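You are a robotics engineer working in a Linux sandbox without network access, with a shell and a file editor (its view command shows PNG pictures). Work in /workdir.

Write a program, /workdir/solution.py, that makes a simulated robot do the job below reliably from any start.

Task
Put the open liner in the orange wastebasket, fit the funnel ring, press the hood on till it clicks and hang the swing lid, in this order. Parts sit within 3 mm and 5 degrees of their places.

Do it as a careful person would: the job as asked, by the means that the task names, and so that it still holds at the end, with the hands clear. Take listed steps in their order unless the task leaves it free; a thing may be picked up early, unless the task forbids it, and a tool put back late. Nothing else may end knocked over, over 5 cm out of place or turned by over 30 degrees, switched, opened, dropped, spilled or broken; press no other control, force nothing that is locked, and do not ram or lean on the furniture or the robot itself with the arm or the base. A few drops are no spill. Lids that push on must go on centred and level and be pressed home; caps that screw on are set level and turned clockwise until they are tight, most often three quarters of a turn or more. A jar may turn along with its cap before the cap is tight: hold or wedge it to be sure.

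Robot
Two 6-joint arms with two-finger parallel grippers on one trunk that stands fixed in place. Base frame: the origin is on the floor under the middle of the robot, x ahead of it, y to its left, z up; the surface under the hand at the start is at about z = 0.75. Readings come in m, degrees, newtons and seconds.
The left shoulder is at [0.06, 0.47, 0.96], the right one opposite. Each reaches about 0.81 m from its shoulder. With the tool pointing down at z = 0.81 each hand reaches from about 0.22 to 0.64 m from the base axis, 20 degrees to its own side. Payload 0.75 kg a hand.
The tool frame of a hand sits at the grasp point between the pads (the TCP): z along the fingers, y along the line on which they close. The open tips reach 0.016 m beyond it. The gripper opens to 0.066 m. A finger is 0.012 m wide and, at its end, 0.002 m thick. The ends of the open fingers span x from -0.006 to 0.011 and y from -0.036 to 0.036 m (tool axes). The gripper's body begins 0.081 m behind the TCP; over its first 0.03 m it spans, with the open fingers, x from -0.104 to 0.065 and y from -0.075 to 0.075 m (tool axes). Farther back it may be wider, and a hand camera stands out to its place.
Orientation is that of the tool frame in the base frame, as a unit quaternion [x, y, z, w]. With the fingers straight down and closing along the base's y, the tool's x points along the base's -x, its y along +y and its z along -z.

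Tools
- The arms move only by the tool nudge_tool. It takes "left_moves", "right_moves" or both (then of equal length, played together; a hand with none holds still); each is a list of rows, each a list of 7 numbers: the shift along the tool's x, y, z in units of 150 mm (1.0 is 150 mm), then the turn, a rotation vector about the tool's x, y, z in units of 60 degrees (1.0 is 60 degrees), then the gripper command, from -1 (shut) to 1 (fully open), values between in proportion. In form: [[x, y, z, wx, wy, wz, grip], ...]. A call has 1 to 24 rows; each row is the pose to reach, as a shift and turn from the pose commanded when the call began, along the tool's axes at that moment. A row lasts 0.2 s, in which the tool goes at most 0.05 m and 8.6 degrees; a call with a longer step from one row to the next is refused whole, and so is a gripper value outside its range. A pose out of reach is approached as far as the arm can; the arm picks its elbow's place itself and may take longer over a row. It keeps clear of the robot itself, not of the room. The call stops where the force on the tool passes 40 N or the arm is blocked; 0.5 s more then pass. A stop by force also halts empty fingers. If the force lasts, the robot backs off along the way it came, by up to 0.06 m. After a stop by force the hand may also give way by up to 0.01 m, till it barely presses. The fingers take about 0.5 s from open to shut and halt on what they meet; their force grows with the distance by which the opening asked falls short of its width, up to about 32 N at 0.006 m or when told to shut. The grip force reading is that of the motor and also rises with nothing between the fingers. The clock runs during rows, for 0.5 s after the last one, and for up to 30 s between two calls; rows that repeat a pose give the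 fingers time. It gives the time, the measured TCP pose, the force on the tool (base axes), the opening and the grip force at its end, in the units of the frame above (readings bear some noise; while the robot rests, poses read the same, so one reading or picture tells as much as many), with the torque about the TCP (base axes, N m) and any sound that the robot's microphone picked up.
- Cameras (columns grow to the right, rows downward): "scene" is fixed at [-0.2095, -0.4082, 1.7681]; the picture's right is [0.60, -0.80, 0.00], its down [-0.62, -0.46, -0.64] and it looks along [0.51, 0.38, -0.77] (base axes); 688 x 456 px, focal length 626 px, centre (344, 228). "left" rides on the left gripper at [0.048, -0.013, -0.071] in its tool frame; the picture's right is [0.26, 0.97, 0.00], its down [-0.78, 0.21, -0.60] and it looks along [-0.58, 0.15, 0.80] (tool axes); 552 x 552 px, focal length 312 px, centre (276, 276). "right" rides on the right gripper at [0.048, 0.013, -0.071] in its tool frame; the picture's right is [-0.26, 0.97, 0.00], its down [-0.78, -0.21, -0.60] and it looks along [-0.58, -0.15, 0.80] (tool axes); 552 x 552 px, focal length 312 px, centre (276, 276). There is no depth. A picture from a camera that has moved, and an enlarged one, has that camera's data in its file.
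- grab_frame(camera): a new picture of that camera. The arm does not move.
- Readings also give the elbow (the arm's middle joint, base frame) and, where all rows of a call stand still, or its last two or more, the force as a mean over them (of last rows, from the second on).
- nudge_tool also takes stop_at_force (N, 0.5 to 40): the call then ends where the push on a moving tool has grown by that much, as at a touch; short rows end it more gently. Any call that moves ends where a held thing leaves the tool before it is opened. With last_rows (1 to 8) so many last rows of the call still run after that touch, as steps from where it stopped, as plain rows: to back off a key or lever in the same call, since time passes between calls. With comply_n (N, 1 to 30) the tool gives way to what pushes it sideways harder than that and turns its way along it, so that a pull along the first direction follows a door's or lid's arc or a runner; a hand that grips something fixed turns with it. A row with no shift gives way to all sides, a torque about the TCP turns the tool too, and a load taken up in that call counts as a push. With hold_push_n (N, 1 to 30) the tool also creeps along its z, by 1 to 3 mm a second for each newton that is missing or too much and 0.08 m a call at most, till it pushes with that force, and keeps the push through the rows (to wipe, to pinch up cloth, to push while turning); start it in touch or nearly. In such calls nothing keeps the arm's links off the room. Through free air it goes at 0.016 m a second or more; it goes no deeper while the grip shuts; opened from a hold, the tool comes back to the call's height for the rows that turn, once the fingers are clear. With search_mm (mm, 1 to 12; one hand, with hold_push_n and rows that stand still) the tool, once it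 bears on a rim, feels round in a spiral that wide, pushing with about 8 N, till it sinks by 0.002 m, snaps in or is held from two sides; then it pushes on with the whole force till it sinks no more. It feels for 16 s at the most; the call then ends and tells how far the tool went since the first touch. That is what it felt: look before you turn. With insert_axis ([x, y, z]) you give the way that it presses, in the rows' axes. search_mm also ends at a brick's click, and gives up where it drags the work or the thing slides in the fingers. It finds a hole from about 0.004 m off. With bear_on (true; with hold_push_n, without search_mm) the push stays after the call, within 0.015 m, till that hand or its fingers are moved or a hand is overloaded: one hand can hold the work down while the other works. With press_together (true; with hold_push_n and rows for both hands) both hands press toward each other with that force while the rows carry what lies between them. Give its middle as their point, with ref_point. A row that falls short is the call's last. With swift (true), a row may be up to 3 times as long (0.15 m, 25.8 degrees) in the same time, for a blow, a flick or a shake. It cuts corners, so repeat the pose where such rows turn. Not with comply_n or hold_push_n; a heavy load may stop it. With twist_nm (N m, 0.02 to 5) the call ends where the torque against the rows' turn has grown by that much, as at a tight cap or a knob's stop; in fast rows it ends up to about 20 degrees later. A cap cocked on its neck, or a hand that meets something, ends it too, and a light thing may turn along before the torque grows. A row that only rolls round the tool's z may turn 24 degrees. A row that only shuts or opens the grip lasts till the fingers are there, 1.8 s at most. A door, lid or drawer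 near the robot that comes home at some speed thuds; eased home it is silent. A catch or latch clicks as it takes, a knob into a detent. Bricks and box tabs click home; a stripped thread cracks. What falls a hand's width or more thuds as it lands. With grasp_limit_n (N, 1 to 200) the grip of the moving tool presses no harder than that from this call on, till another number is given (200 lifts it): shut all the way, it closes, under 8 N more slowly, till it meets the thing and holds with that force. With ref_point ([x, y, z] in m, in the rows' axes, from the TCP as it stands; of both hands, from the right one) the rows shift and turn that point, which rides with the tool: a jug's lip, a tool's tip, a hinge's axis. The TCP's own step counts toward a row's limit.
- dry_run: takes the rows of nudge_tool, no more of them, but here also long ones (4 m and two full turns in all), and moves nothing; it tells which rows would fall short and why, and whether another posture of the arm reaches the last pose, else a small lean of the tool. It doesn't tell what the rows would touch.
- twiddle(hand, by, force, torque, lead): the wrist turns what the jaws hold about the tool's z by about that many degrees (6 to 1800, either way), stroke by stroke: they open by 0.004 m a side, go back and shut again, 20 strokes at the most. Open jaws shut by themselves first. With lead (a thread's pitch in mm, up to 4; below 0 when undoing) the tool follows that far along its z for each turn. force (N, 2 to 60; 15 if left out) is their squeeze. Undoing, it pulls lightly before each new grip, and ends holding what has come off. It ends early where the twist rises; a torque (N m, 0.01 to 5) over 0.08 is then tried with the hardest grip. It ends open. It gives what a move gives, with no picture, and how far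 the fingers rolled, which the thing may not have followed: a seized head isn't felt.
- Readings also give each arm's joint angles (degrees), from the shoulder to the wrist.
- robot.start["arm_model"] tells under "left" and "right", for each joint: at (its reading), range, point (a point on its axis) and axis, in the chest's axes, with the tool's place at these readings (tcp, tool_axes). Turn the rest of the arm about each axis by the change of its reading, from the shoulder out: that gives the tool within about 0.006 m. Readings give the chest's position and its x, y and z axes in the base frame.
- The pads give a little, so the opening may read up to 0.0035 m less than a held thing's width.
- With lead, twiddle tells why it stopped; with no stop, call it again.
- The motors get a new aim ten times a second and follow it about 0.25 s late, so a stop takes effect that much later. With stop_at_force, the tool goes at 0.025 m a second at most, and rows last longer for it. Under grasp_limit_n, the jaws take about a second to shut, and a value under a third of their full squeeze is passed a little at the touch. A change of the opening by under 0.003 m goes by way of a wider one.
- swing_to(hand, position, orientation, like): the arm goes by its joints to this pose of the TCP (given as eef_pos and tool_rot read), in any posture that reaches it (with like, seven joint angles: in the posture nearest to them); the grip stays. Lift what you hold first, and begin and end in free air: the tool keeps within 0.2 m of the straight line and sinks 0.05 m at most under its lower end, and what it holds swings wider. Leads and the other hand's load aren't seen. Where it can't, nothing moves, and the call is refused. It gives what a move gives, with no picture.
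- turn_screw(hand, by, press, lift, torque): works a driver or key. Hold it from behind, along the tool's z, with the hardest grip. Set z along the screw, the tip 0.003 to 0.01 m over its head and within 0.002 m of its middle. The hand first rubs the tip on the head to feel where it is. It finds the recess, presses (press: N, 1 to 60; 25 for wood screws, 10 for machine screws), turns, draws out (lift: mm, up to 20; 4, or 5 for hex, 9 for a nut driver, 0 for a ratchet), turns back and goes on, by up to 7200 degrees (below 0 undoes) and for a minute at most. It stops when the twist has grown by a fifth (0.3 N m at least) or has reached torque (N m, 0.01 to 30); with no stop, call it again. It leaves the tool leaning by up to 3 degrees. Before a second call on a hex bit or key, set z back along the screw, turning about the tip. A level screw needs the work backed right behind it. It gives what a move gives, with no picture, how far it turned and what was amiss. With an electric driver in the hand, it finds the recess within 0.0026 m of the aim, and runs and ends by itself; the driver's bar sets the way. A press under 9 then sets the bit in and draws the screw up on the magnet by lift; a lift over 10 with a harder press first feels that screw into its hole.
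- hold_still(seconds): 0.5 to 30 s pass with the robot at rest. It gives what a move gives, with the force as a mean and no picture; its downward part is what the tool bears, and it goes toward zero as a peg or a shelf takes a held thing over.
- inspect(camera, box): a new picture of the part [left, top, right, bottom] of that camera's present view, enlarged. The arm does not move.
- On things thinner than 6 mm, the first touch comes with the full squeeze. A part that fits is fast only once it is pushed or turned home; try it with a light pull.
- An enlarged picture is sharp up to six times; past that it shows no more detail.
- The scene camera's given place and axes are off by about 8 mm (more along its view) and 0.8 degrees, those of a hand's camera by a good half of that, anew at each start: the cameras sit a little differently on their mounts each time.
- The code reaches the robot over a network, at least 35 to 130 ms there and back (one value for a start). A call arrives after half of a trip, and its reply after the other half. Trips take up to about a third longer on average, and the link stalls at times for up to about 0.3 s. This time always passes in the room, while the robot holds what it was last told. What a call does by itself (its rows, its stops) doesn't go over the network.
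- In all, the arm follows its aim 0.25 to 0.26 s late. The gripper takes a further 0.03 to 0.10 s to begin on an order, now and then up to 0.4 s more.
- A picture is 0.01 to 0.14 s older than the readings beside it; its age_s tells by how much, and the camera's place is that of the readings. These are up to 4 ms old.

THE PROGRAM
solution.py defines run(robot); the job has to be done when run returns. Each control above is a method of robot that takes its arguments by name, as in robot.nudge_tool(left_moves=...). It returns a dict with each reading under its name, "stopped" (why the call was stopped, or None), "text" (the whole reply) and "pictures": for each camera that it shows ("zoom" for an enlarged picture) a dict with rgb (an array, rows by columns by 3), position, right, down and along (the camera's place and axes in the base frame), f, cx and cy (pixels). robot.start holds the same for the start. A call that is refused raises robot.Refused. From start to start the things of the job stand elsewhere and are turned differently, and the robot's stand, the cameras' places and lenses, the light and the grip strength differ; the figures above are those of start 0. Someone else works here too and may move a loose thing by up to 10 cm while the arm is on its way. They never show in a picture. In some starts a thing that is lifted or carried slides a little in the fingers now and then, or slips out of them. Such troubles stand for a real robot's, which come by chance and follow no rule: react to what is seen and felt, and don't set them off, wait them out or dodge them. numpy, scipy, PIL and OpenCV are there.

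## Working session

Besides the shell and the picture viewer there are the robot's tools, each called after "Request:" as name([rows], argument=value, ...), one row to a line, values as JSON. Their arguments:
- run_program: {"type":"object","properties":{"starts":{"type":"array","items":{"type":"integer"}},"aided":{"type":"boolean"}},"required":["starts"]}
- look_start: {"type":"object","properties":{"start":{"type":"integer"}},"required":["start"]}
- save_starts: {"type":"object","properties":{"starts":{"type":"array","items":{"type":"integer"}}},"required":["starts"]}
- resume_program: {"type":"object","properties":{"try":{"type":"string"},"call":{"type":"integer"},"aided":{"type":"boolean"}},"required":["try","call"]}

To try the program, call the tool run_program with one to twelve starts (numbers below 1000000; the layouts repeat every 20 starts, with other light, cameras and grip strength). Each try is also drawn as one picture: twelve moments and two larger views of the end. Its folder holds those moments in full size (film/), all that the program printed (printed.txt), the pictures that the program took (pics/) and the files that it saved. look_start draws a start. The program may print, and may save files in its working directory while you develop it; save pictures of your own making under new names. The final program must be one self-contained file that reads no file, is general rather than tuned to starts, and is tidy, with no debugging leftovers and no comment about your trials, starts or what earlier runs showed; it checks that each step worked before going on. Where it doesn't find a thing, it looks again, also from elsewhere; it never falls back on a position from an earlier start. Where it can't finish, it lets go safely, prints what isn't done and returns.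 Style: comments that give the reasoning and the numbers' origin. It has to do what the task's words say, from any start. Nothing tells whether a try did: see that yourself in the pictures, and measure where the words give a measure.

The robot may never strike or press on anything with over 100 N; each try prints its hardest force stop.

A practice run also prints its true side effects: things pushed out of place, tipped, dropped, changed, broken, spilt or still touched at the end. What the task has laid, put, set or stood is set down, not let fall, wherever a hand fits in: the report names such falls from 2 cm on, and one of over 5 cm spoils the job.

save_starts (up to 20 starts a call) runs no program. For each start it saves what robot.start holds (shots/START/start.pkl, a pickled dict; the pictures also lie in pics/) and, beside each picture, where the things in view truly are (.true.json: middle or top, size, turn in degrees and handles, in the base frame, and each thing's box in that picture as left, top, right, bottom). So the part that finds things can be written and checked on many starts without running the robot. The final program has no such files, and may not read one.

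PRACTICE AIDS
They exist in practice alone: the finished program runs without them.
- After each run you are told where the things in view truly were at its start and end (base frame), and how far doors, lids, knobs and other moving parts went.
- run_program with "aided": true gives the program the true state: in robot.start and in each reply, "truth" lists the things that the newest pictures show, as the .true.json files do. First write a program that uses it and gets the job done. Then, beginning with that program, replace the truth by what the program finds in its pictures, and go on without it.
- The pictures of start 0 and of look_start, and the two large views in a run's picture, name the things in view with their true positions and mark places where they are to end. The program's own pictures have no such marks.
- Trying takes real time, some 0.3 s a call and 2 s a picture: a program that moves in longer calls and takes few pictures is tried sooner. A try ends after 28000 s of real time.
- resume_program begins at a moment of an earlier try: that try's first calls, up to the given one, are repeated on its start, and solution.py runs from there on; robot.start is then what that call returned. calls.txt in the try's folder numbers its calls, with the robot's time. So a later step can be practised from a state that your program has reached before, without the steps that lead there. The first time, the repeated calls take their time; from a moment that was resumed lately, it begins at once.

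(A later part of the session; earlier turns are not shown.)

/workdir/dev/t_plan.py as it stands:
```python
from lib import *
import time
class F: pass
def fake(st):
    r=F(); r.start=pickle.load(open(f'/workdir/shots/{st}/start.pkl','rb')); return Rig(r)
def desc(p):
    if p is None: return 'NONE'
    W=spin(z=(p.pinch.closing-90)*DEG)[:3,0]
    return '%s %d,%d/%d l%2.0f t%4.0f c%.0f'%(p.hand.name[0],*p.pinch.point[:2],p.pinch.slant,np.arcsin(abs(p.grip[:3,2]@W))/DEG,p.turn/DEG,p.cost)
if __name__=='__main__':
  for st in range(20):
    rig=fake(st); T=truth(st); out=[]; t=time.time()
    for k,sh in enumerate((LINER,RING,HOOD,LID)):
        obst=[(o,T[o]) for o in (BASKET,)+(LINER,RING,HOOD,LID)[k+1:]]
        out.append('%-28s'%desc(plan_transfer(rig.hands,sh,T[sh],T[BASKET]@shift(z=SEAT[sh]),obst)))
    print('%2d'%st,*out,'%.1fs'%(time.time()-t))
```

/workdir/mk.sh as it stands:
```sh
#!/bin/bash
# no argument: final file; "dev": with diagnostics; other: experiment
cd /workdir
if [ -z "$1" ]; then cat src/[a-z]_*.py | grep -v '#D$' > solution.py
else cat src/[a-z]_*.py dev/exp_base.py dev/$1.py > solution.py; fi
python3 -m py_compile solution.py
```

```bash
cd /workdir; cat src/d_rig.py src/e_plan.py
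```

```text
# ---------------------------------------------------------------- seeing with the hands

WORK_AREA = ((0.14, 0.7), (-0.77, 0.63))
# Camera places and the points looked at (left hand; mirrored for the right) for searching the
# table: high, and on the robot's side of the clutter at the back.
LOOKOUTS = [((0.25, 0.42, 1.24), (0.38, 0.4, 0.76)), ((0.25, 0.22, 1.24), (0.4, 0.16, 0.78)),
            ((0.32, 0.1, 1.2), (0.44, -0.02, 0.83)), ((0.38, 0.3, 1.24), (0.5, 0.25, 0.78)),
            ((0.18, 0.3, 1.2), (0.26, 0.2, 0.78)), ((0.36, 0.55, 1.22), (0.45, 0.58, 0.76))]
UNCALIBRATED = (0.01,) * 3 + (3 * DEG,) * 3
CALIBRATED = (4 * MM,) * 3 + (1.2 * DEG,) * 3


class Rig:
    """The robot, its hands and what is known about the parts' places."""

    def __init__(self, robot):
        self.robot, self.reading = robot, robot.start
        self.hands = [Hand(self, name) for name in HANDS]
        self.left, self.right = self.hands
        self.spots = []  # x, y and yaw of each place where a part has stood
        self.spot_of = {}  # part's name -> index of its present spot
        self.sightings = []  # (hand, read joint angles, index of the spot, part in the tool frame)

    def other(self, hand):
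        return self.right if hand is self.left else self.left

    def place(self, shape):
        x, y, yaw = self.spots[self.spot_of[shape.name]]
        return shift(x, y, TABLE) @ spin(z=yaw)

    def rest(self, seconds=0.5):
        self.reading = self.robot.hold_still(seconds=seconds)

    def picture(self, hand, around=None, radius=0.125):
        """A new picture of the hand's camera, enlarged to a ball around a point if one is given."""
        camera = hand.tool() @ hand.mount
        if around is None:
            data = self.robot.grab_frame(camera=hand.name)["pictures"][hand.name]
            if hand.mount_quality < 0.9 and hand.width() > FULL_OPENING - 0.6 * MM:
                hand.mount, hand.mount_quality = max(
                    (hand.mount, hand.mount_quality), camera_mount(hand.name, data), key=lambda m: m[1])
                camera = hand.tool() @ hand.mount
        else:
            lens = self.robot.start["pictures"][hand.name]
            size = len(lens["rgb"])
            x, y, z = apply(inverse(camera), around)
            half = int(np.clip(1.1 * lens["f"] * radius / z, 70, size / 2))
            u, v = np.clip(np.array([x, y]) * lens["f"] / z + size / 2, half, size - half).astype(int).tolist()
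            data = self.robot.inspect(camera=hand.name, box=[u - half, v - half, u + half, v + half])["pictures"]["zoom"]
        known = sum(sighting[0] is hand for sighting in self.sightings) > 2
        return Picture(data, Body(camera, CALIBRATED if known else UNCALIBRATED),
                       [apply(inverse(camera) @ h.tool(), gripper_surface(h.width())) for h in self.hands])

    def calibrate(self):
        """Fits the joints' errors and the spots to the sightings so far.

        Constant joint offsets explain the readings' error to about 1 mm and 0.3 degrees.
        """
        spread = np.tile([0.4, 0.8, 0.8, 2.5, 2.5, 2.5], 2) * DEG

        def misfit(values):
            errors, spots = values[:12].reshape(2, 6), values[12:].reshape(-1, 3)
            return np.concatenate([values[:12] / spread] + [
                offset(shift(*spots[number, :2], TABLE) @ spin(z=spots[number, 2]),
                       hand.linkage.tool(angles + errors[self.hands.index(hand)]) @ seen)
                / np.repeat([1.5 * MM, 0.6 * DEG], 3) for hand, angles, number, seen in self.sightings])

        values = np.concatenate([hand.error for hand in self.hands] + self.spots)
        for _ in range(2):
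            miss = misfit(values)
            weight = (1 + (miss / 2) ** 2) ** -0.25
            jacobian = np.array([misfit(values + 1e-6 * e) - miss for e in np.eye(len(values))]).T / 1e-6
            values = values - np.linalg.lstsq(jacobian * weight[:, None], miss * weight, rcond=1e-9)[0]
        self.left.error, self.right.error = values[:12].reshape(2, 6)
        self.spots = list(values[12:].reshape(-1, 3))

    def record(self, hand, picture, part):
        """Learns from a part that stands upright on the table; returns its pose as this hand sees it."""
        name, seen = part.shape.name, part.pose
        if name in self.spot_of:
            seen = same_way(seen, self.place(part.shape))
            step = offset(self.place(part.shape), seen)
        if (name not in self.spot_of or np.hypot(*step[:2]) > 3 * picture.camera.doubt[0]
                or abs(step[5]) > 3 * picture.camera.doubt[5]):
            self.spot_of[name] = len(self.spots)
            self.spots.append(np.r_[seen[:2, 3], heading(seen)])
        in_tool = hand.mount @ inverse(picture.camera.pose) @ seen
        self.sightings.append((hand, hand.read(), self.spot_of[name], in_tool))
        self.calibrate()
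        picture.camera.pose = hand.tool() @ hand.mount
        print("  seen", hand.name, name, self.spot_of[name], fmt(offset(self.place(part.shape), hand.tool() @ in_tool)))  #D
        return hand.tool() @ in_tool

    def search(self, hand, shapes, looks=1):
        """Looks from one lookout after the other, at least `looks`, till all shapes are found.

        Returns those that were not.
        """
        missing = list(shapes)
        self.other(hand).park()
        hand.park()
        for number, lookout in enumerate(LOOKOUTS):
            if not missing and number >= looks:
                break
            hand.opening = FULL_OPENING
            hand.go(hand.looking(*np.multiply(lookout, (1, hand.side, 1)), up=(-1, 0, 0)))
            picture = self.picture(hand)
            for shape in shapes:
                part = recognise(picture, shape, WORK_AREA)
                if part:
                    self.record(hand, picture, part)
                    missing = [other for other in missing if other is not shape]
        hand.park()
        return missing

    def relocate(self, hand, shape, picture):
        """Fits a part that should stand near its last place to the picture, and learns from that.

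        Returns its pose as this hand sees it; the picture's camera is left to go with that pose.
        """
        last, camera, fits = self.place(shape), picture.camera.pose, []
        for x, y in ((0, 0), (1, 0), (-1, 0), (0, 1), (0, -1)):
            picture.camera.pose, part = camera, Body(last @ shift(0.01 * x, 0.01 * y), STANDING, shape)
            fit([picture], [part])
            support, count = picture.support(part)
            print("  relocate %.2f/%d" % (support, count), fmt(offset(last, part.pose)))  #D
            fits.append((support * (count > 60), part, picture.camera.pose))
            if fits[-1][0] > 0.85:
                break
        support, part, picture.camera.pose = max(fits, key=lambda entry: entry[0])
        if support < 0.68 or np.abs(offset(last, part.pose)[:2]).max() > 0.025:
            raise Trouble(f"the {shape.name} is not where it was")
        return same_way(self.record(hand, picture, part), last)


# ---------------------------------------------------------------- choosing grips and views

TIP = shift(3 * MM, 0, 16 * MM)  # middle of the fingers' end in the tool frame
# Points on the gripper's hull: the body as the robot's description gives it, camera and wrist.
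HULL = np.array([(x, y, z) for x in (-0.104, -0.02, 0.065) for y in (-0.075, 0, 0.075) for z in (-0.081, -0.111)]
                + [(x, y, -0.036) for x in (-0.023, 0.021) for y in (-0.045, 0.045)]
                + [(0.06, 0, -0.06), (0, 0, -0.16), (0, 0, -0.21)])
# Heights of the parts' feet in the finished basket: its floor is 4 mm thick, the ring's 2.5 mm
# flange lies on the 150 mm rim, the hood's plate on the flange, and the pins in the notches.
SEAT = {LINER: 4 * MM, RING: 127.5 * MM, HOOD: 137 * MM, LID: 156.8 * MM}
# Heights of the feet on the way: 3 cm over what is to be crossed; the ring droops by up to 5 cm.
TRAVEL = {LINER: 0.935, RING: 0.975, HOOD: 0.94, LID: 0.965}
LOOK_BACK = shift(z=-0.11)  # from here the hand's camera shows the whole part that it is about to grip

# A pinch: where the fingers' end goes (mm, part frame), the heading along which they close, their
# slant from the vertical, the thickness between them (mm), and a cost for being less firm.
Pinch = collections.namedtuple("Pinch", "point closing slant thickness cost")
# A plan: `grip` is the tool in the part's frame, `turn` the part's turn from source to goal.
Plan = collections.namedtuple("Plan", "hand shape pinch grip source goal turn cost")


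def pinches(shape, lean):
    """The ways to pinch a part. The hand may lean along the pinched wall, since the pads stay flat."""
    if shape is LINER:
        # Pinched in the middle of a wall, the liner bends and hangs 20 degrees askew; next to a corner
        # it hangs nearly straight. A hand that leans over the corner has to stay farther from it.
        for side in (1, -1):
            gap = 12 + 22 * max(0, np.tan(side * lean))
            yield Pinch((side * (60.8 - gap), 46.8, 120), 90, 0, 1.5, (gap - 12) / 3)
            yield Pinch((60.1, -side * (47.5 - gap), 120), 0, 0, 1.5, (gap - 12) / 3 + 1)
    elif shape is RING:
        # The slope leaves upright fingers only 3 mm of the flange. Slanted ones get deep enough
        # for the outer one to prop up the funnel, once the ring has drooped to 51 to 58 degrees.
        for (slant, depth), along in itertools.product(((40, 16), (35, 13.5), (30, 11)), (0, -20, 20)):
            inward, z = depth * np.sin(slant * DEG), 23.75 - depth * np.cos(slant * DEG)
            cost = (40 - slant) / 4 + abs(along) / 8
            yield Pinch((along, 58.1 - inward, z), 90, slant, 7, cost)
            yield Pinch((70.6 - inward, along, z), 0, slant, 7, cost + 0.5)
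    elif shape is HOOD:
        yield Pinch((61.7, 0, 30), 0, 0, 4.9, 0)  # a gable
    else:
        yield Pinch((0, 0, 32.5), 90, 0, 5.4, 0)  # the tab, across
        yield Pinch((0, 0, 33), 0, 0, 43.2, 2)  # and along


def grips(shape):
    """Pinches, their tool poses in the part's frame and their leans."""
    for lean, half, flip in itertools.product(np.arange(-56, 57, 8) * DEG, (0, np.pi), (0, np.pi)):
        for pinch in pinches(shape, lean):
            wall = spin(z=half) @ shift(*np.multiply(pinch.point, MM)) @ spin(z=(pinch.closing - 90) * DEG)
            yield pinch, wall @ spin(x=-pinch.slant * DEG) @ spin(y=lean) @ spin(z=flip) @ DOWN @ inverse(TIP), abs(lean)


def clearance(points, shape, frame):
    """Least distance of points from the box round a part."""
    local = apply(inverse(frame), points) - (0, 0, shape.size[2] / 2)
    return np.linalg.norm(np.maximum(np.abs(local) - shape.size * (1, 1, 0.5), 0), axis=1).min()


def raised(frame, height):
    """The pose with its origin at this height."""
    return shift(z=height - frame[2, 3]) @ frame


def carry_path(start, end, turn, height):
    """Poses of a part on its way from over start to over end. It turns late, away from the clutter."""
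    start, end = raised(start, height), raised(end, height)
    return [shift(*(start[:3, 3] + (end - start)[:3, 3] * share)) @ spin(z=turn * share ** 1.5)
            @ shift(*-start[:3, 3]) @ start for share in np.linspace(0, 1, 13)]


def solve_path(hand, tools):
    """Joint angles along tool poses, or None if the arm cannot follow them without a jump."""
    path = []
    for tool in tools:
        path.append(hand.linkage.solve(tool))
        if path[-1] is None or np.abs(path[-1] - path[-2:][0]).max() > 60 * DEG:
            return None


def crowding(shape, frame, pinch, grip, obstacles):
    """Cost of gripping or releasing a part at frame, for the hand's nearness to other things."""
    tool = frame @ grip
    hull, body = apply(tool, HULL), apply(frame, shape.points[::10])
    tips = apply(tool @ TIP, [(0, side * (pinch.thickness / 2 + 20) * MM, 0) for side in (-1, 1)])
    around = np.r_[hull, tips, apply(tool @ LOOK_BACK, HULL)]
    room = min([hull[:, 2].min() - TABLE] + [
        clearance(around, *other) for other in obstacles if clearance(frame[None, :3, 3], *other) > 0.02])
    # The clutter is behind the parts, so the hand should not jut out beyond its part.
    jut = hull[:, 0].max() - body[:, 0].max() if frame[2, 3] < TABLE + MM else -1
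    return max(0, jut + 0.01) / 0.012 + max(0, 0.03 - room) / 0.007 if room > 8 * MM else np.inf


def plan_transfer(hands, shape, source, target, obstacles):
    """Chooses hand, grip and turn for taking a part from source to target; None if there is no way."""
    options, height = [], TRAVEL[shape]
    for hand, (pinch, grip, lean) in itertools.product(hands, grips(shape)):
        pick = source @ grip
        ends = solve_path(hand, [pick @ LOOK_BACK, pick, raised(source, height) @ grip])
        for half in (0, np.pi) * (ends is not None):
            goal = target @ spin(z=half)
            over = solve_path(hand, [raised(goal, height) @ grip, goal @ grip])
            # An elbow bent by 28 degrees leaves 2 cm of reach for lining the part up.
            if over is None or over[:, 2].min() < hand.linkage.crank + 28 * DEG:
                continue
            stretch = max(0, 55 * DEG - np.r_[ends, over][:, 2].min())
            grazing = max(0, (pick @ hand.mount)[2, 2] + 0.65)  # the camera should look down on the part
            cost = (pinch.cost + (lean / (22 * DEG)) ** 2 + stretch / (8 * DEG) + 12 * grazing
                    + sum(crowding(shape, frame, pinch, grip, obstacles) for frame in (source, goal)))
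            turn = (heading(goal) - heading(source) + np.pi) % (2 * np.pi) - np.pi
            options += [Plan(hand, shape, pinch, grip, source, goal, way, cost + abs(way) / (150 * DEG))
                        for way in (turn, turn - np.copysign(2 * np.pi, turn)) if cost < np.inf]
    for plan in sorted(options, key=lambda plan: plan.cost):
        path = [source] + carry_path(source, plan.goal, plan.turn, height) + [plan.goal]
        if solve_path(plan.hand, [frame @ plan.grip for frame in path]) is not None:
            return plan
    return None


def plan_route(hands, shape, source, seat, obstacles, spots):
    """The direct transfer to the seat or, if that is much more awkward, one by way of a free spot.

    Returns the list of transfers, empty if there is no way.
    """
    direct = plan_transfer(hands, shape, source, seat, obstacles)
    best = (direct.cost, [direct]) if direct else (np.inf, [])
    regrip = 8  # what a second grip costs
    for (x, y), yaw in itertools.product(spots, np.arange(0, 180, 20) * DEG):
        halt = shift(x, y, TABLE) @ spin(z=yaw)
        if best[0] < regrip + 3 or min(clearance(apply(halt, shape.points), *other) for other in obstacles) < 0.02:
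            continue
        second = plan_transfer(hands, shape, halt, seat, obstacles)
        first = second and second.cost + regrip < best[0] and plan_transfer(hands, shape, source, halt, obstacles)
        if first and first.cost + second.cost + regrip < best[0]:
            best = (first.cost + second.cost + regrip, [first, second])
    return best[1]


def arm_points(hand, angles):
    """Points on the gripper's hull and along the forearm."""
    frames = hand.linkage.frames(angles)
    return np.concatenate([apply(frames[5], HULL), apply(frames[5], [(0, -0.036, 0.016), (0, 0.036, 0.016)]),
                           np.linspace(frames[2][:3, 3], frames[4][:3, 3], 6)])


def plan_view(hand, bodies, target, elevations, busy, screens, other_eye):
    """The tool pose from which the hand's camera shows most of the bodies' contours, or None.

    The hand keeps clear of the busy points; screens are triangles that hide things. A view at
    right angles to that from other_eye is preferred, since each camera judges depth poorly.
    """
    options = []
    for azimuth, elevation, distance, up in itertools.product(
            range(0, 360, 15), range(25, 66, 10), (0.28, 0.33, 0.39, 0.46), (1, -1)):
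        eye = (shift(*target) @ spin(z=azimuth * DEG) @ spin(y=-elevation * DEG) @ shift(x=distance))[:3, 3]
        tool = hand.looking(eye, target, (0, 0, up))
        angles = hand.linkage.solve(tool)
        if angles is None or abs(angles[3]) > 100 * DEG:
            continue
        points = arm_points(hand, angles)
        room = np.linalg.norm(points[:, None] - busy, axis=2).min()
        # Behind the basket stand tall things; in front of it nothing is higher than 0.97 m.
        if points[:, 2].min() < 0.99 or points[points[:, 2] < 1.1, 0].max(initial=0) > target[0] + 0.03 or room < 0.07:
            continue
        square = np.linalg.norm(np.cross(unit(eye - target), unit(other_eye - target)))
        steep = max(0, elevations[0] - elevation, elevation - elevations[1])
        options.append((0.5 * square - 2.5 * distance + 5 * min(room, 0.11) - 0.1 * abs(angles[3]) - steep / 40, tool))

    def merit(option):
        tool = option[1]
        camera, shares = tool @ hand.mount, []
        hiding = np.concatenate([*screens, apply(tool, gripper_surface(FULL_OPENING))])
        for body in bodies:
            index, contour = body.shape.visible((inverse(body.pose) @ camera)[:3, 3])
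            rim = apply(body.pose, body.shape.points[index[contour]][::4])
            seen = apply(inverse(camera), rim)
            others = [apply(other.pose, other.shape.triangles) for other in bodies if other is not body]
            inside = (np.abs(seen[:, :2]) < 0.8 * seen[:, 2:]).all(1)
            shares.append((inside & ~behind(np.concatenate([hiding, *others]), camera[:3, 3], rim)).mean())
        return option[0] + np.average(np.log(np.add(shares, 0.05)), weights=(2, 1))

    return max(sorted(options, key=lambda option: -option[0])[:25], key=merit, default=(0, None))[1]
```

```bash
cd /workdir; cat src/f_job.py; cat dev/exp_base.py dev/dev.py; cat dev/lib.py; cat dev/held.py
```

```text
# ---------------------------------------------------------------- how the parts go in

def tipped(pivot, rise_x, rise_y):
    """A tilt about a low point (mm) that makes a part rise by these angles (degrees) along x and y."""
    return about(np.multiply(pivot, MM), np.array([rise_y, -rise_x, 0]) * DEG)


def way_in(shape, side, droop):
    """The poses, relative to its seat, through which a part goes in; it is lined up at the first.

    The arms are good to about 2 mm, the hood's and the lid's fits to 1.5 and 1.1 mm. So these
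    go in tilted: the low end dips in with room to spare and slides up to its wall, which leaves
    the whole play for the high end. Should it slide too far, the light basket gives way.
    `side` has the signs (x, y) of the low end.
    """
    x, y = side
    if shape is LINER:
        # It is let go 4 mm short of the floor, where the outer finger still clears the basket's rim.
        steps = [((0, 0, height), np.eye(4)) for height in (163, 25, 4)]
    elif shape is RING:
        # The far edge is set on the rim; the near one follows till the finger under it nears the rim.
        low, last = (tipped((75 * x, 62.5 * y, 22.5), -x * angle, -y * angle) for angle in (droop, 6.5 if y else 5.5))
        steps = [((2 * x, 2 * y, 9), low), ((x, y, -1), low), ((0, 0, -1), last)]
    elif shape is HOOD:
        # The skirt is 15.5 mm deep, and the tilt lifts the next corners by 10.5 mm.
        low = tipped((76.5 * x, 64 * y, 0), -4 * x, -4.8 * y)
        steps = [((10 * x, 10 * y, 22), low), ((-2 * x, -2 * y, 6), low), ((-2 * x, -2 * y, 5), np.eye(4))]
    else:
        # The lid's ends meet the gables from 15 mm over the seat on; the tilt lifts one end by 12 mm.
        low = tipped((58.2 * x, 0, 22), -6 * x, 0)
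        steps = [((-8 * x, 0, 21), low), ((1.8 * x, 0, 5), low), ((1.2 * x, 0, 1), np.eye(4))]
    return [shift(*np.multiply(step, MM)) @ tilt for step, tilt in steps]


# ---------------------------------------------------------------- the job

ORDER = (LINER, RING, HOOD, LID)
CLOSELY = (2 * MM,) * 3 + (0.7 * DEG,) * 3
ROUGHLY = (5 * MM,) * 3 + (3 * DEG,) * 3
ON_TOOL = (0.3 * MM,) * 3 + (0.1 * DEG,) * 3  # a camera in the frame of its own hand
UNTOUCHED = (0.5 * MM, 0.5 * MM, 0.2 * MM, 0.1 * DEG, 0.1 * DEG, 0.2 * DEG)
NUDGED = (3 * MM, 3 * MM, 0.3 * MM, 0.3 * DEG, 0.3 * DEG, 1.5 * DEG)
NEAR_SEARCH = (11, 7, 5, 3, 2.5)


class Job:
    def __init__(self, robot):
        self.rig = Rig(robot)
        self.stack = BASKET  # the basket with all that is fitted to it, as one shape
        self.fitted = {}  # shape -> pose in the basket's frame
        self.plan = None  # of the part that is in a hand
        self.in_hand = None  # that part's pose in the tool frame
        self.observer = None  # the hand that watches the basket
        self.lens = self.basket = None  # the poses of its camera and, as seen by that, of the basket

    # ------------------------------------------------------------ finding

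    def survey(self):
        """Finds the basket and all parts, from enough places to calibrate both arms as well."""
        rig, missing = self.rig, []
        for hand, shapes in ((rig.left, [BASKET, LINER, LID]), (rig.right, [BASKET, RING, HOOD])):
            missing += rig.search(hand, shapes, looks=3)
        for shape in missing:
            if shape.name not in rig.spot_of:
                self.find(shape)

    def find(self, shape):
        """Searches the whole table with one hand, then the other."""
        rig = self.rig
        side = rig.place(shape)[1, 3] if shape.name in rig.spot_of else 0
        for hand in sorted(rig.hands, key=lambda hand: -hand.side * side):
            if not rig.search(hand, [shape]):
                return
        raise Trouble(f"the {shape.name} is not to be seen")

    def seat(self, shape, basket):
        """Where the part belongs. The lid goes by the hood, since it hangs in that."""
        base = self.fitted[HOOD] @ shift(z=-SEAT[HOOD]) if shape is LID else np.eye(4)
        return basket @ base @ shift(z=SEAT[shape])

    def post_observer(self, plan):
        """Sends the free hand to where its camera sees the part go in, and has it fix the basket's pose."""
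        rig, hand, shape = self.rig, plan.hand, plan.shape
        self.observer, basket = rig.other(hand), rig.place(BASKET)
        hover = raised(plan.goal, TRAVEL[shape]) if shape is LINER else shift(z=0.02) @ plan.goal
        way = carry_path(plan.source, plan.goal, plan.turn, TRAVEL[shape])[6:] + [plan.goal]
        busy = np.concatenate([np.r_[arm_points(hand, hand.linkage.angles(frame @ plan.grip)),
                                     apply(frame, shape.points[::20])] for frame in way])
        # The liner is tall and its slant shows best from the side; the rest is seen from above.
        view = plan_view(self.observer, [Body(hover, FIXED, shape), Body(basket, FIXED, self.stack)],
                         apply(basket, (0, 0, 0.19 if shape is LINER else 0.16)), (25, 35) if shape is LINER else (35, 55),
                         busy, [apply(hover @ plan.grip, gripper_surface(0.005))], (hover @ plan.grip @ hand.mount)[:3, 3])
        if view is None:
            raise Trouble("there is no place from which to watch the basket")
        self.observer.opening = FULL_OPENING
        self.observer.visit(view)
        rig.rest(1)
        picture = rig.picture(self.observer, apply(basket, (0, 0, 0.11)))
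        seen = rig.relocate(self.observer, self.stack, picture)
        self.basket = rig.place(BASKET)
        self.lens = self.basket @ inverse(seen) @ picture.camera.pose @ inverse(self.observer.tool())

    # ------------------------------------------------------------ fetching

    def pick(self, plan):
        """Grips the part, looking again on the way down and just before the fingers close."""
        rig, hand, shape, source = self.rig, plan.hand, plan.shape, plan.source
        on_table = source[2, 3] < TABLE + MM
        # Under the ring's flange, and between liner and basket, there is little room for a finger.
        hand.opening = min(FULL_OPENING, (plan.pinch.thickness + (16 if shape is RING else 24)) * MM)
        hand.visit(source @ plan.grip @ LOOK_BACK)
        if on_table:
            source = same_way(rig.relocate(hand, shape, rig.picture(hand)), source)
        hand.glide(source @ plan.grip @ shift(z=-0.035))
        for attempt in range(3):
            found = self.confirm(hand, shape, source)
            if attempt and np.linalg.norm(offset(found @ plan.grip, hand.tool())[:3]) < 2.5 * MM:
                break
            source = found
            hand.land(source @ plan.grip, source @ plan.grip @ shift(z=-0.012), 1.2 * MM, sway=0.4)
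        print("  landed", fmt(offset(found @ plan.grip, hand.tool())))  #D
        hand.grip(0)
        print("  width", hand.width(), rig.reading[hand.name + "_grasp_force"])  #D
        self.plan, self.in_hand = plan._replace(source=found), inverse(plan.grip)
        self.check_grip()
        hand.glide(shift(z=0.04) @ hand.tool(), 0.25)
        hand.glide(raised(found, TRAVEL[shape]) @ plan.grip)
        self.check_grip()

    def confirm(self, hand, shape, frame):
        """Checks in a new picture that a part still lies near frame; returns the pose refined."""
        picture, fits = self.rig.picture(hand), []
        picture.camera.doubt = np.array(ON_TOOL)
        for doubt, reaches in ((CLOSELY, NEAR_SEARCH), (ROUGHLY, WIDE_SEARCH)):
            part = Body(frame, doubt, shape)
            fit([picture], [part], reaches)
            fits.append((*picture.support(part), part.pose))
            print("  confirm %.2f/%d" % fits[-1][:2], fmt(offset(frame, part.pose)))  #D
            if fits[-1][0] > 0.8:
                break
        support, count, found = max(fits, key=lambda entry: entry[0])
        if support < 0.6 and count > 25:
            raise Trouble(f"the {shape.name} has been moved")
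        return found if count > 25 else frame

    def check_grip(self):
        """The pads give, so the opening reads a little under the part's thickness."""
        thickness, width = self.plan.pinch.thickness * MM, self.plan.hand.width()
        if not max(0.5 * MM, thickness - 5 * MM) < width < thickness + 4 * MM:
            raise Trouble(f"the {self.plan.shape.name} is not in the fingers")

    def carry(self, start, end, turn):
        """Takes the held part from over start to over end, turning the way of turn."""
        plan = self.plan
        turn += (heading(end) - heading(start) - turn + np.pi) % (2 * np.pi) - np.pi
        plan.hand.move([plan.hand.angles_for(frame @ plan.grip)
                        for frame in carry_path(start, end, turn, TRAVEL[plan.shape])], 0.6)
        self.check_grip()

    def set_down(self, frame):
        """Lowers the held part onto the table and lets it go."""
        plan = self.plan
        plan.hand.glide(shift(z=0.05) @ frame @ plan.grip)
        plan.hand.glide(frame @ plan.grip, 0.15)
        self.release(np.eye(4))

    def release(self, course):
        """Opens the fingers by no more than there is room for, and draws them back along their length."""
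        plan, hand = self.plan, self.plan.hand
        hand.grip(hand.width() + {LINER: 4, RING: 7}.get(plan.shape, 12) * MM)
        self.plan = None
        hand.glide(hand.tool() @ course @ shift(z=-0.035) @ inverse(course), 0.15)
        hand.opening += 0.01
        hand.glide(hand.tool() @ shift(z=-0.075))

    # ------------------------------------------------------------ fitting

    def measure(self, shape, starts, basket_doubt):
        """Fits a part, from the best of several first guesses, and the basket to both hands' pictures.

        The observer has not moved since it saw the basket uncovered, so its view is the reference.
        """
        rig = self.rig
        rig.rest()
        middle = apply(starts[0], (0, 0, shape.size[2] / 2)) * 0.6 + apply(self.basket, (0, 0, 0.1)) * 0.4
        pictures = watching, holding = (rig.picture(self.observer, middle, 0.125 + 0.4 * max(0, middle[2] - 0.9)),
                                        rig.picture(rig.other(self.observer)))
        cameras, fits = (self.lens @ self.observer.tool(), holding.camera.pose), []
        watching.camera.doubt = np.array(FIXED)
        for start in starts:
            watching.camera.pose, holding.camera.pose = cameras
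            bodies = part, stack = Body(start, ROUGHLY, shape), Body(self.basket, basket_doubt, self.stack)
            fit(pictures, bodies)
            shares, counts = np.array([[picture.support(body, bodies) for picture in pictures] for body in bodies]).T
            support = ((shares * counts).sum(0) / np.maximum(counts.sum(0), 1)).min()
            print("  support", [["%.2f/%d" % p.support(b, bodies) for b in bodies] for p in pictures], "cam", fmt(offset(cameras[1], holding.camera.pose)), "basket", fmt(offset(self.basket, stack.pose)))  #D
            fits.append((support, part.pose, stack.pose))
            if support > 0.8:
                break
        support, frame, basket = max(fits, key=lambda entry: entry[0])
        if support < 0.55:
            raise Trouble(f"the {shape.name} and the basket do not show as they should")
        self.basket = basket
        return frame

    def measure_held(self, basket_doubt=UNTOUCHED):
        """As measure, for the part in the hand, which may have swung or slid about the pinch."""
        plan, tool = self.plan, self.plan.hand.tool()
        pinch, frame = apply(tool @ TIP, (0, 0, -8 * MM)), tool @ self.in_hand
        # Held off its middle, a part droops about the pinch. Held at its middle, it can only swing.
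        lever = (frame[:3, 3] - pinch) * (1, 1, 0)
        axis = unit(np.cross((0, 0, 1), lever)) if np.linalg.norm(lever) > 0.02 else tool[:3, 1]
        starts = [about(pinch, axis * droop * DEG) @ frame for droop in (0, 7, -7, 14, 21)]
        starts += [shift(z=-6 * MM) @ start for start in starts[:2]]
        starts += [about(pinch, tool[:3, 1] * swing * DEG) @ frame for swing in (-10, 10, -20, 20)]
        held = self.measure(plan.shape, starts, basket_doubt)
        self.in_hand = inverse(plan.hand.tool()) @ held
        print("  in hand", fmt(offset(inverse(plan.grip), self.in_hand)), "at", fmt(offset(same_way(self.seat(plan.shape, self.basket), held), held)), plan.hand.width()); tru(self.rig.reading, plan.shape)  #D
        return held

    def tools_in(self):
        """The seat, the held part's poses on its way in, and the tool poses that bring it there."""
        plan, shape, tool = self.plan, self.plan.shape, self.plan.hand.tool()
        held = tool @ self.in_hand
        seat = same_way(self.seat(shape, self.basket), held)
        across = np.array([plan.pinch.closing == 0, plan.pinch.closing == 90])
        side = np.where((plan.grip @ TIP)[:2, 3] > 0, -1, 1)  # the end away from the fingers
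        if shape is HOOD:
            # Its low corner pushes the ring back where that juts out over the rim.
            jut = (inverse(seat) @ self.basket @ self.fitted[RING])[:2, 3]
            side = np.where(np.abs(jut) > 0.7 * MM, np.sign(jut), side)
        droop = np.arcsin(-held[2, :2] @ (side * across)) / DEG
        frames = [seat @ step for step in way_in(shape, side * across if shape is RING else side, max(droop, 7))]
        tools = [frame @ inverse(self.in_hand) for frame in frames]
        if shape is RING:
            # Its grip is a hinge, so the hand need not turn as the near edge comes down.
            hinge = np.r_[-side * across * (RING.size[:2] - 4.4 * MM), RING.size[2]]
            tools[2] = shift(*apply(frames[2], hinge) - apply(frames[1], hinge)) @ tools[1]
        return seat, frames, tools

    def line_up(self, basket_doubt):
        """Brings the held part to the start of its way in, and corrects that by the pictures."""
        hand = self.plan.hand
        for attempt in range(5):
            held = self.measure_held(basket_doubt if attempt == 0 else UNTOUCHED)
            _, frames, tools = self.tools_in()
            miss = offset(frames[0], held)
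            print("  miss", fmt(miss))  #D
            # The demand eases a little from try to try, since the joints' friction sets a limit.
            if attempt and np.abs(miss / ((MM, MM, 1.5 * MM) + (DEG, DEG, 0.6 * DEG))).max() < 1 + attempt / 2:
                return tools
            if self.plan.shape is LINER:
                miss = offset(frames[0], held)
            hand.land(tools[0], shift(*(tools[0] - tools[1])[:3, 3] * 0.012 / np.linalg.norm((tools[0] - tools[1])[:3, 3])) @ tools[0])
            self.check_grip()
        raise Trouble(f"the {self.plan.shape.name} cannot be lined up")

    def insert(self):
        """Puts the held part in its seat; backs out and tries again if it has caught on an edge."""
        plan, hand, shape = self.plan, self.plan.hand, self.plan.shape
        if shape is RING:
            droop = (54 - plan.pinch.slant) * DEG
            axis = unit(np.cross((plan.grip @ TIP)[:3, 3] * (plan.pinch.closing == 0, plan.pinch.closing == 90, 0), (0, 0, -1)))
            self.in_hand = self.in_hand @ about(apply(plan.grip @ TIP, (0, 0, -0.013)), -axis * droop)
        hand.glide(shift(z=0.012) @ self.tools_in()[2][0])
        for attempt in range(3):
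            tools = self.line_up(NUDGED if attempt else UNTOUCHED)
            if shape is LINER:
                hand.follow(tools[1:2], 0.3)
                self.measure_held()
                tools = self.tools_in()[2]
                hand.land(tools[2], shift(z=0.012) @ tools[2], sway=0.4)
            else:
                hand.follow(tools[1:])
            grip = self.in_hand
            if shape is RING:
                self.in_hand = inverse(hand.tool()) @ self.tools_in()[1][2]
            held = self.measure_held(NUDGED)
            seat, frames, _ = self.tools_in()
            low = apply(inverse(frames[2]) @ held, shape.points)[:, 2] - shape.points[:, 2]
            print("  went in", fmt(offset(frames[2], held)), "highest %.1f" % (low.max() / MM), self.rig.reading[hand.name + "_contact_force"])  #D
            if low.max() < {LINER: 12, RING: 7, HOOD: 6, LID: 5}[shape] * MM:
                return seat
            hand.glide(shift(z=0.01) @ tools[0], 0.2)
            self.in_hand = grip
        raise Trouble(f"the {shape.name} does not go in")

    def press(self):
        """Presses the hood down by its gable, harder step by step, till it clicks."""
        hand = self.plan.hand
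        for k in range(8):
            hand.move([hand.aim + hand.angles_for(shift(z=-4 * MM) @ hand.tool()) - hand.read()], 0.1)
            print("  push", self.rig.reading[hand.name + "_contact_force"], self.rig.reading.get("heard")); tru(self.rig.reading, HOOD)  #D
            if self.rig.reading.get("heard"):
                break
        hand.play([hand.read()] * 2)

    def inspect(self, shape, seat):
        """Measures how the part sits; returns its pose in the basket's frame."""
        frame = self.measure(shape, [seat], NUDGED)
        frame = inverse(self.basket) @ same_way(frame, self.basket)
        print("  sits", fmt(offset(self.seat(shape, np.eye(4)), frame)))  #D
        self.rig.rest(); tru(self.rig.reading, shape)  #D
        return frame

    def mount(self, shape):
        rig = self.rig
        others = [(other, rig.place(other)) for other in (self.stack, *ORDER)
                  if other is not shape and other not in self.fitted]
        spots = [rig.place(other)[:2, 3] for other in (shape, *self.fitted)]
        route = plan_route(rig.hands, shape, rig.place(shape), self.seat(shape, rig.place(BASKET)), others, spots)
        if not route:
            raise Trouble(f"neither hand can take the {shape.name} to the basket")
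        print("==", shape.name, [desc(plan) for plan in route], rig.reading["time_s"])  #D
        if len(route) > 1:
            rig.other(route[0].hand).park()
            self.pick(route[0])
            self.carry(self.plan.source, route[0].goal, route[0].turn)
            self.set_down(route[0].goal)
            route[0].hand.park()
            self.find(shape)
            route = [plan_transfer(rig.hands, shape, rig.place(shape), self.seat(shape, rig.place(BASKET)), others)]
            if route[0] is None:
                raise Trouble(f"neither hand can take the {shape.name} to the basket")
        plan = route[0]
        self.post_observer(plan)
        self.pick(plan)
        self.carry(self.plan.source, same_way(self.seat(shape, self.basket), plan.goal), plan.turn)
        seat = self.insert()
        if shape is HOOD:
            self.press()
        outward = np.sign(plan.grip[2, 1])  # the ring's lower finger leaves along its own back
        self.release(spin(x=-outward * 15 * DEG * (shape is RING)))
        frame = self.inspect(shape, seat)
        self.fitted[shape], self.stack = frame, self.stack.joined(shape, frame)
        plan.hand.park()


def run(robot):
    job = Job(robot)
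    job.survey()
    for shape in ORDER:
        for attempt in range(3):
            try:
                job.mount(shape)
                break
            except Trouble as trouble:
                print("TROUBLE", trouble)
                if job.plan and job.plan.hand.width() > 0.5 * MM:
                    return
                job.plan = None
                for hand in job.rig.hands:
                    hand.glide(hand.tool() @ shift(z=-0.04)) if hand.tool()[2, 3] < 0.95 else None
                    hand.park()
                job.find(shape)
                job.find(job.stack)
        else:
            return

import pickle as _pk, time
_print=print
def print(*a):
    t=' '.join(map(str,a)); open('diag.txt','a').write(t+'\n')
    if not t.startswith(' ') and not t.startswith('=='): _print(t)
class Log:
    """Development wrapper: records every call."""
    def __init__(s, robot):
        s._r = robot; s.start = robot.start; s.Refused = robot.Refused; s.log = [('start', {}, robot.start)]
    def __getattr__(s, name):
        def call(**kw):
            r = getattr(s._r, name)(**kw); s.log.append((name, kw, r))
            if r.get('heard') or r.get('stopped'): print('  !!', len(s.log)-1, name, r.get('heard'), r.get('stopped'))
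            return r
        return call
    def save(s): _pk.dump(s.log, open('log.pkl', 'wb'))
def toolT(s,h): return pose(s[h+'_eef_pos'],Rotation.from_quat(s[h+'_tool_rot']).as_rotvec())
_run = run
def run(robot):
    np.set_printoptions(suppress=True, linewidth=200)
    robot = Log(robot)
    try: main(robot)
    finally: robot.save(); print('cpu', round(time.process_time()))
def fmt(v): return '[%s | %s]'%(' '.join('%.1f'%x for x in v[:3]/MM),' '.join('%.1f'%x for x in v[3:]/DEG))
def show(name,T): print(name, (T[:3,3]/MM).round(1), (Rotation.from_matrix(T[:3,:3]).as_euler('xyz')/DEG).round(1))
TN={'liner':'open liner','funnel ring':'funnel ring','hood':'basket hood','swing lid':'swing lid'}
def tru(r,shape):
    T={t['name']:t for t in r.get('truth',[])}; t=T.get(TN[shape.name]); b=T.get('orange wastebasket')
    if t and b:
        d=spin(z=-b['yaw']*DEG)[:3,:3]@(np.array(t['centre'])-b['centre'])/MM
        print('   TRUE',shape.name,d.round(1),'yaw',(t['yaw']-b['yaw']+90)%180-90 if 'yaw' in t else '','tilt',t.get('tilt',''),b['tilt'],t.get('top_z',''),'basket',b['centre'],b['yaw'])
def desc(p):
    if p is None: return 'NONE'
    W=spin(z=(p.pinch.closing-90)*DEG)[:3,0]
    return '%s %d,%d/%d l%2.0f t%4.0f c%.0f'%(p.hand.name[0],*p.pinch.point[:2],p.pinch.slant,np.arcsin(abs(p.grip[:3,2]@W))/DEG,p.turn/DEG,p.cost)
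main = _run
import glob,sys,pickle,json
sys.path.insert(0,'/workdir')
exec(compile(''.join(open(f).read() for f in sorted(glob.glob('/workdir/src/[a-z]_*.py'))),'core','exec'))
from mont import mont
def fmt(v): return '[%s | %s]'%(' '.join('%.1f'%x for x in v[:3]/MM),' '.join('%.1f'%x for x in v[3:]/DEG))
NAMES={'funnel ring':RING,'swing lid':LID,'basket hood':HOOD,'orange wastebasket':BASKET,'open liner':LINER}
def truth(st):
    return {NAMES[t['name']]:pose(t['centre'][:2]+[.75],(0,0,t.get('yaw',93)*DEG)) for t in json.load(open(f'/workdir/shots/{st%20}/pics/000_scene.true.json'))['things'] if t['name'] in NAMES}
def toolT(s,h): return pose(s[h+'_eef_pos'],Rotation.from_quat(s[h+'_tool_rot']).as_rotvec())
def draw(pic,parts,z=1,gamma=.75,screens=False):
    im=np.uint8(255*(pic.rgb/255)**gamma)
    if screens:
        for s in pic.screens:
            cv2.drawContours(im,cv2.findContours(pic.paint(s),cv2.RETR_LIST,cv2.CHAIN_APPROX_NONE)[0],-1,(255,0,255),1)
    if z!=1: im=cv2.resize(im,None,fx=z,fy=z,interpolation=cv2.INTER_CUBIC if z>1 else cv2.INTER_AREA)
    for b in parts:
        P,n,f,w,c=pic.edges(b,parts,3)
        U=pic.pixels(apply(inverse(pic.camera.pose)@b.pose,P))
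        for u,ww,m in zip(U,w,dot(U-f,n)):
            u=np.round((u+.5)*z-.5).astype(int); im[u[1]:u[1]+1+(z>1),u[0]:u[0]+1+(z>1)]=(0,255,0) if ww>0 and abs(m)<1.3 else (0,160,255)
    return im
np.set_printoptions(suppress=True,linewidth=200)
def show(name,T): print(name,(T[:3,3]/MM).round(1),(Rotation.from_matrix(T[:3,:3]).as_euler('xyz')/DEG).round(1))
class Replay:
    """Shots of a logged run; .at(k) makes the rig see shot k."""
    def __init__(s,run):
        s.log=pickle.load(open(glob.glob(f'/workdir/runs/{run}*/log.pkl')[0],'rb')); s.start=s.log[0][2]; s.shots=[]; rd=s.start
        for i,(n,kw,r) in enumerate(s.log):
            if n in('grab_frame','inspect'): s.shots.append((i,kw['camera'],r,rd))
            elif 'left_eef_pos' in r: rd=r
        s.rig=Rig(s)
    def at(s,k,zoom=False):
        i,c,s.r,s.rig.reading=s.shots[k]
        if c=='scene': return None,None
        h=s.rig.hands[HANDS.index(c)]
        return h,s.rig.picture(h,around=apply(h.tool(),(0,0,.2)) if 'zoom' in s.r['pictures'] else None)
    def grab_frame(s,**k): return s.r
    inspect=grab_frame
from lib import *
def held(run,lo=0,hi=999):
    log=pickle.load(open(glob.glob(f'/workdir/runs/{run}/log.pkl')[0],'rb'))
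    for i,(n,kw,r) in enumerate(log):
        if 'left_eef_pos' not in r or not lo<=i<=hi: continue
        for h in HANDS:
            if h+'_moves' in kw:
                T=toolT(r,h); near=[(np.linalg.norm(np.array(t['centre'])-T[:3,3]),t) for t in r.get('truth',[]) if t['name'] in NAMES and 'waste' not in t['name']]
                t=min(near,key=lambda e:e[0])[1] if near else None
                print(i,'%.1f'%r['time_s'],h[0],len(kw[h+'_moves']),(T[:3,3]/MM).round(),'w%.1f'%(r[h+'_gripper_width']/MM),'g%.0f'%r[h+'_grasp_force'],np.round(r[h+'_contact_force']),t and (t['name'][-5:],apply(inverse(T),t['centre']).round(3)*1000,t.get('tilt')),r.get('heard') or '',(r['stopped'] or '')[:50])
if __name__=='__main__': held(sys.argv[1],*map(int,sys.argv[2:]))
```

```bash
cd /workdir; ./mk.sh dev; tail -5 solution.py; cat dev/t_route.py; cat mont.py
```

```text
def desc(p):
    if p is None: return 'NONE'
    W=spin(z=(p.pinch.closing-90)*DEG)[:3,0]
    return '%s %d,%d/%d l%2.0f t%4.0f c%.0f'%(p.hand.name[0],*p.pinch.point[:2],p.pinch.slant,np.arcsin(abs(p.grip[:3,2]@W))/DEG,p.turn/DEG,p.cost)
main = _run
from t_plan import *
for st in range(20):
    rig=fake(st); T=truth(st); out=[]; t=time.time(); job=Job.__new__(Job); job.rig=rig; job.stack=BASKET
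    for k,sh in enumerate(ORDER):
        obst=[(o,T[o]) for o in (BASKET,)+ORDER[k+1:]]
        r=plan_route(rig.hands,sh,T[sh],T[BASKET]@shift(z=SEAT[sh]),obst,[T[o][:2,3] for o in ORDER[:k+1]])
        if len(r)!=1 or r[0].cost>11: out.append(sh.name[-5:]+' '+' + '.join(map(desc,r)))
        if r:
            plan=r[-1]; hand=plan.hand; shape=sh; basket=T[BASKET]; ob=rig.other(hand)
            hover = raised(plan.goal, TRAVEL[shape]) if shape is LINER else shift(z=0.02) @ plan.goal
            way = carry_path(plan.source, plan.goal, plan.turn, TRAVEL[shape])[6:] + [plan.goal]
            busy = np.concatenate([np.r_[arm_points(hand, hand.linkage.angles(frame @ plan.grip)), apply(frame, shape.points[::20])] for frame in way])
            view = plan_view(ob, [Body(hover, FIXED, shape), Body(basket, FIXED, BASKET)], apply(basket, (0, 0, 0.16)), (35, 55), busy, [apply(hover @ plan.grip, gripper_surface(0.005))], (hover @ plan.grip @ hand.mount)[:3, 3])
            if view is None: out.append(sh.name+' NOVIEW')
    print('%2d'%st,' | '.join(out),'%.0fs'%(time.time()-t))
import sys
from PIL import Image
def mont(files, out, cols=3, size=None):
    ims=[Image.open(f).convert('RGB') if isinstance(f,str) else Image.fromarray(f) for f in files]
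    if size: ims=[i.resize((size,int(i.height*size/i.width)),Image.LANCZOS) for i in ims]
    w=max(i.width for i in ims); h=max(i.height for i in ims)
    rows=(len(ims)+cols-1)//cols
    m=Image.new('RGB',(w*min(cols,len(ims)),h*rows))
    for k,i in enumerate(ims): m.paste(i,((k%cols)*w,(k//cols)*h))
    m.save(out)
if __name__=='__main__':
    mont(sys.argv[3:],sys.argv[1],int(sys.argv[2]))
```

Request:
run_program(starts=[0,1,7,9], aided=true)

```text
start 0: the program ran to its end; ended at 82 s after 37 calls; force stops 0; side effects: bin liner is still touched; picture: runs/016_start0/film.png
truly, at the start (base frame, m): open liner middle [0.32, 0.205, 0.808]; desk bin top [0.395, 0.02, 0.754], turned -90.0 degrees; funnel ring middle [0.328, -0.165, 0.762], turned 64.0 degrees; swing lid middle [0.278, 0.473, 0.772], turned -10.0 degrees; basket hood middle [0.351, -0.373, 0.778], turned -87.0 degrees; orange wastebasket middle [0.395, 0.02, 0.825], turned -90.0 degrees; paper cup middle [0.62, 0.12, 0.806], turned -90.0 degrees; spare bin bag middle [0.562, 0.276, 0.757]
truly, at the end (base frame, m): open liner middle [0.389, 0.016, 0.97]; funnel ring middle [0.328, -0.165, 0.762], turned 64.0 degrees; swing lid middle [0.278, 0.473, 0.772], turned -10.0 degrees; basket hood middle [0.351, -0.373, 0.778], turned -87.0 degrees; orange wastebasket middle [0.395, 0.02, 0.825], turned -90.0 degrees; paper cup middle [0.62, 0.12, 0.806], turned -90.0 degrees; spare bin bag middle [0.562, 0.276, 0.757]
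TROUBLE the liner and the basket do not show as they should
cpu 30

start 1: the program ran to its end; ended at 352 s after 156 calls; force stops 0; side effects: bin hood is still touched; picture: runs/016_start1/film.png
truly, at the start (base frame, m): open liner middle [0.37, 0.205, 0.808]; desk bin top [0.398, 0.026, 0.754], turned 124.0 degrees; funnel ring middle [0.388, -0.171, 0.762], turned -1.0 degrees; swing lid middle [0.344, 0.348, 0.772], turned -95.0 degrees; basket hood middle [0.466, -0.352, 0.778], turned 171.0 degrees; orange wastebasket middle [0.398, 0.026, 0.825], turned 124.0 degrees
truly, at the end (base frame, m): open liner middle [0.391, 0.025, 0.814]; desk bin top [0.396, 0.026, 0.754], turned 125.0 degrees; funnel ring middle [0.396, 0.026, 0.89], turned -55.0 degrees; swing lid middle [0.344, 0.348, 0.772], turned -95.0 degrees; basket hood middle [0.402, 0.044, 0.949], turned -56.0 degrees; orange wastebasket middle [0.396, 0.026, 0.825], turned 125.0 degrees; paper cup middle [0.67, 0.12, 0.806], turned -90.0 degrees; cleaning cloth middle [0.75, -0.082, 0.753], its own corners [[0.612, 0.038, 0.753], [0.63, -0.218, 0.753], [0.887, -0.202, 0.754], [0.871, 0.056, 0.755]], 100% lying open; spare bin bag middle [0.612, 0.276, 0.757]; empty can middle [0.76, 0.21, 0.807], turned -90.0 degrees; sponge middle [0.65, -0.34, 0.766]
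truly, parts that move: spray bottle trigger turns from 0 (shut) to 20 (open) degrees: -0 at the start, -0 to -0 on the way, -0 at the end
TROUBLE the liner is not where it was
TROUBLE the hood and the basket do not show as they should
cpu 123

start 7: the program ran to its end; ended at 86 s after 37 calls; force stops 0; side effects: bin liner is still touched; picture: runs/016_start7/film.png
truly, at the start (base frame, m): open liner middle [0.42, 0.055, 0.808]; desk bin top [0.389, -0.097, 0.754], turned -88.0 degrees; funnel ring middle [0.519, -0.335, 0.762], turned 138.0 degrees; swing lid middle [0.371, 0.269, 0.772], turned -91.0 degrees; basket hood middle [0.489, -0.608, 0.778], turned 20.0 degrees; orange wastebasket middle [0.389, -0.097, 0.825], turned -88.0 degrees; spare bin bag middle [0.662, 0.126, 0.757]; sponge middle [0.7, -0.49, 0.766]; paper cup middle [0.72, -0.03, 0.806], turned -90.0 degrees; basket leaflet middle [0.558, 0.413, 0.857], turned -79.0 degrees
truly, at the end (base frame, m): open liner middle [0.389, -0.093, 0.98]; funnel ring middle [0.519, -0.335, 0.762], turned 138.0 degrees; swing lid middle [0.371, 0.269, 0.772], turned -91.0 degrees; basket hood middle [0.489, -0.608, 0.778], turned 20.0 degrees; orange wastebasket middle [0.389, -0.097, 0.825], turned -88.0 degrees
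TROUBLE the liner and the basket do not show as they should
cpu 31

start 9: the program ran to its end; ended at 90 s after 38 calls; force stops 0; side effects: bin liner is still touched; picture: runs/016_start9/film.png
truly, at the start (base frame, m): open liner middle [0.37, 0.205, 0.808]; desk bin top [0.419, 0.024, 0.754], turned -14.0 degrees; funnel ring middle [0.42, -0.158, 0.762], turned 89.0 degrees; swing lid middle [0.352, 0.397, 0.772], turned 107.0 degrees; basket hood middle [0.442, -0.411, 0.778], turned 9.0 degrees; orange wastebasket middle [0.419, 0.024, 0.825], turned -14.0 degrees; paper cup middle [0.67, 0.12, 0.806], turned -90.0 degrees; spare bin bag middle [0.612, 0.276, 0.757]
truly, at the end (base frame, m): open liner middle [0.416, 0.014, 0.972]; funnel ring middle [0.42, -0.158, 0.762], turned 89.0 degrees; swing lid middle [0.352, 0.397, 0.772], turned 107.0 degrees; basket hood middle [0.442, -0.411, 0.778], turned 9.0 degrees; orange wastebasket middle [0.419, 0.024, 0.825], turned -14.0 degrees; paper cup middle [0.67, 0.12, 0.806], turned -90.0 degrees; spare bin bag middle [0.612, 0.276, 0.757]
TROUBLE the liner and the basket do not show as they should
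cpu 34
```

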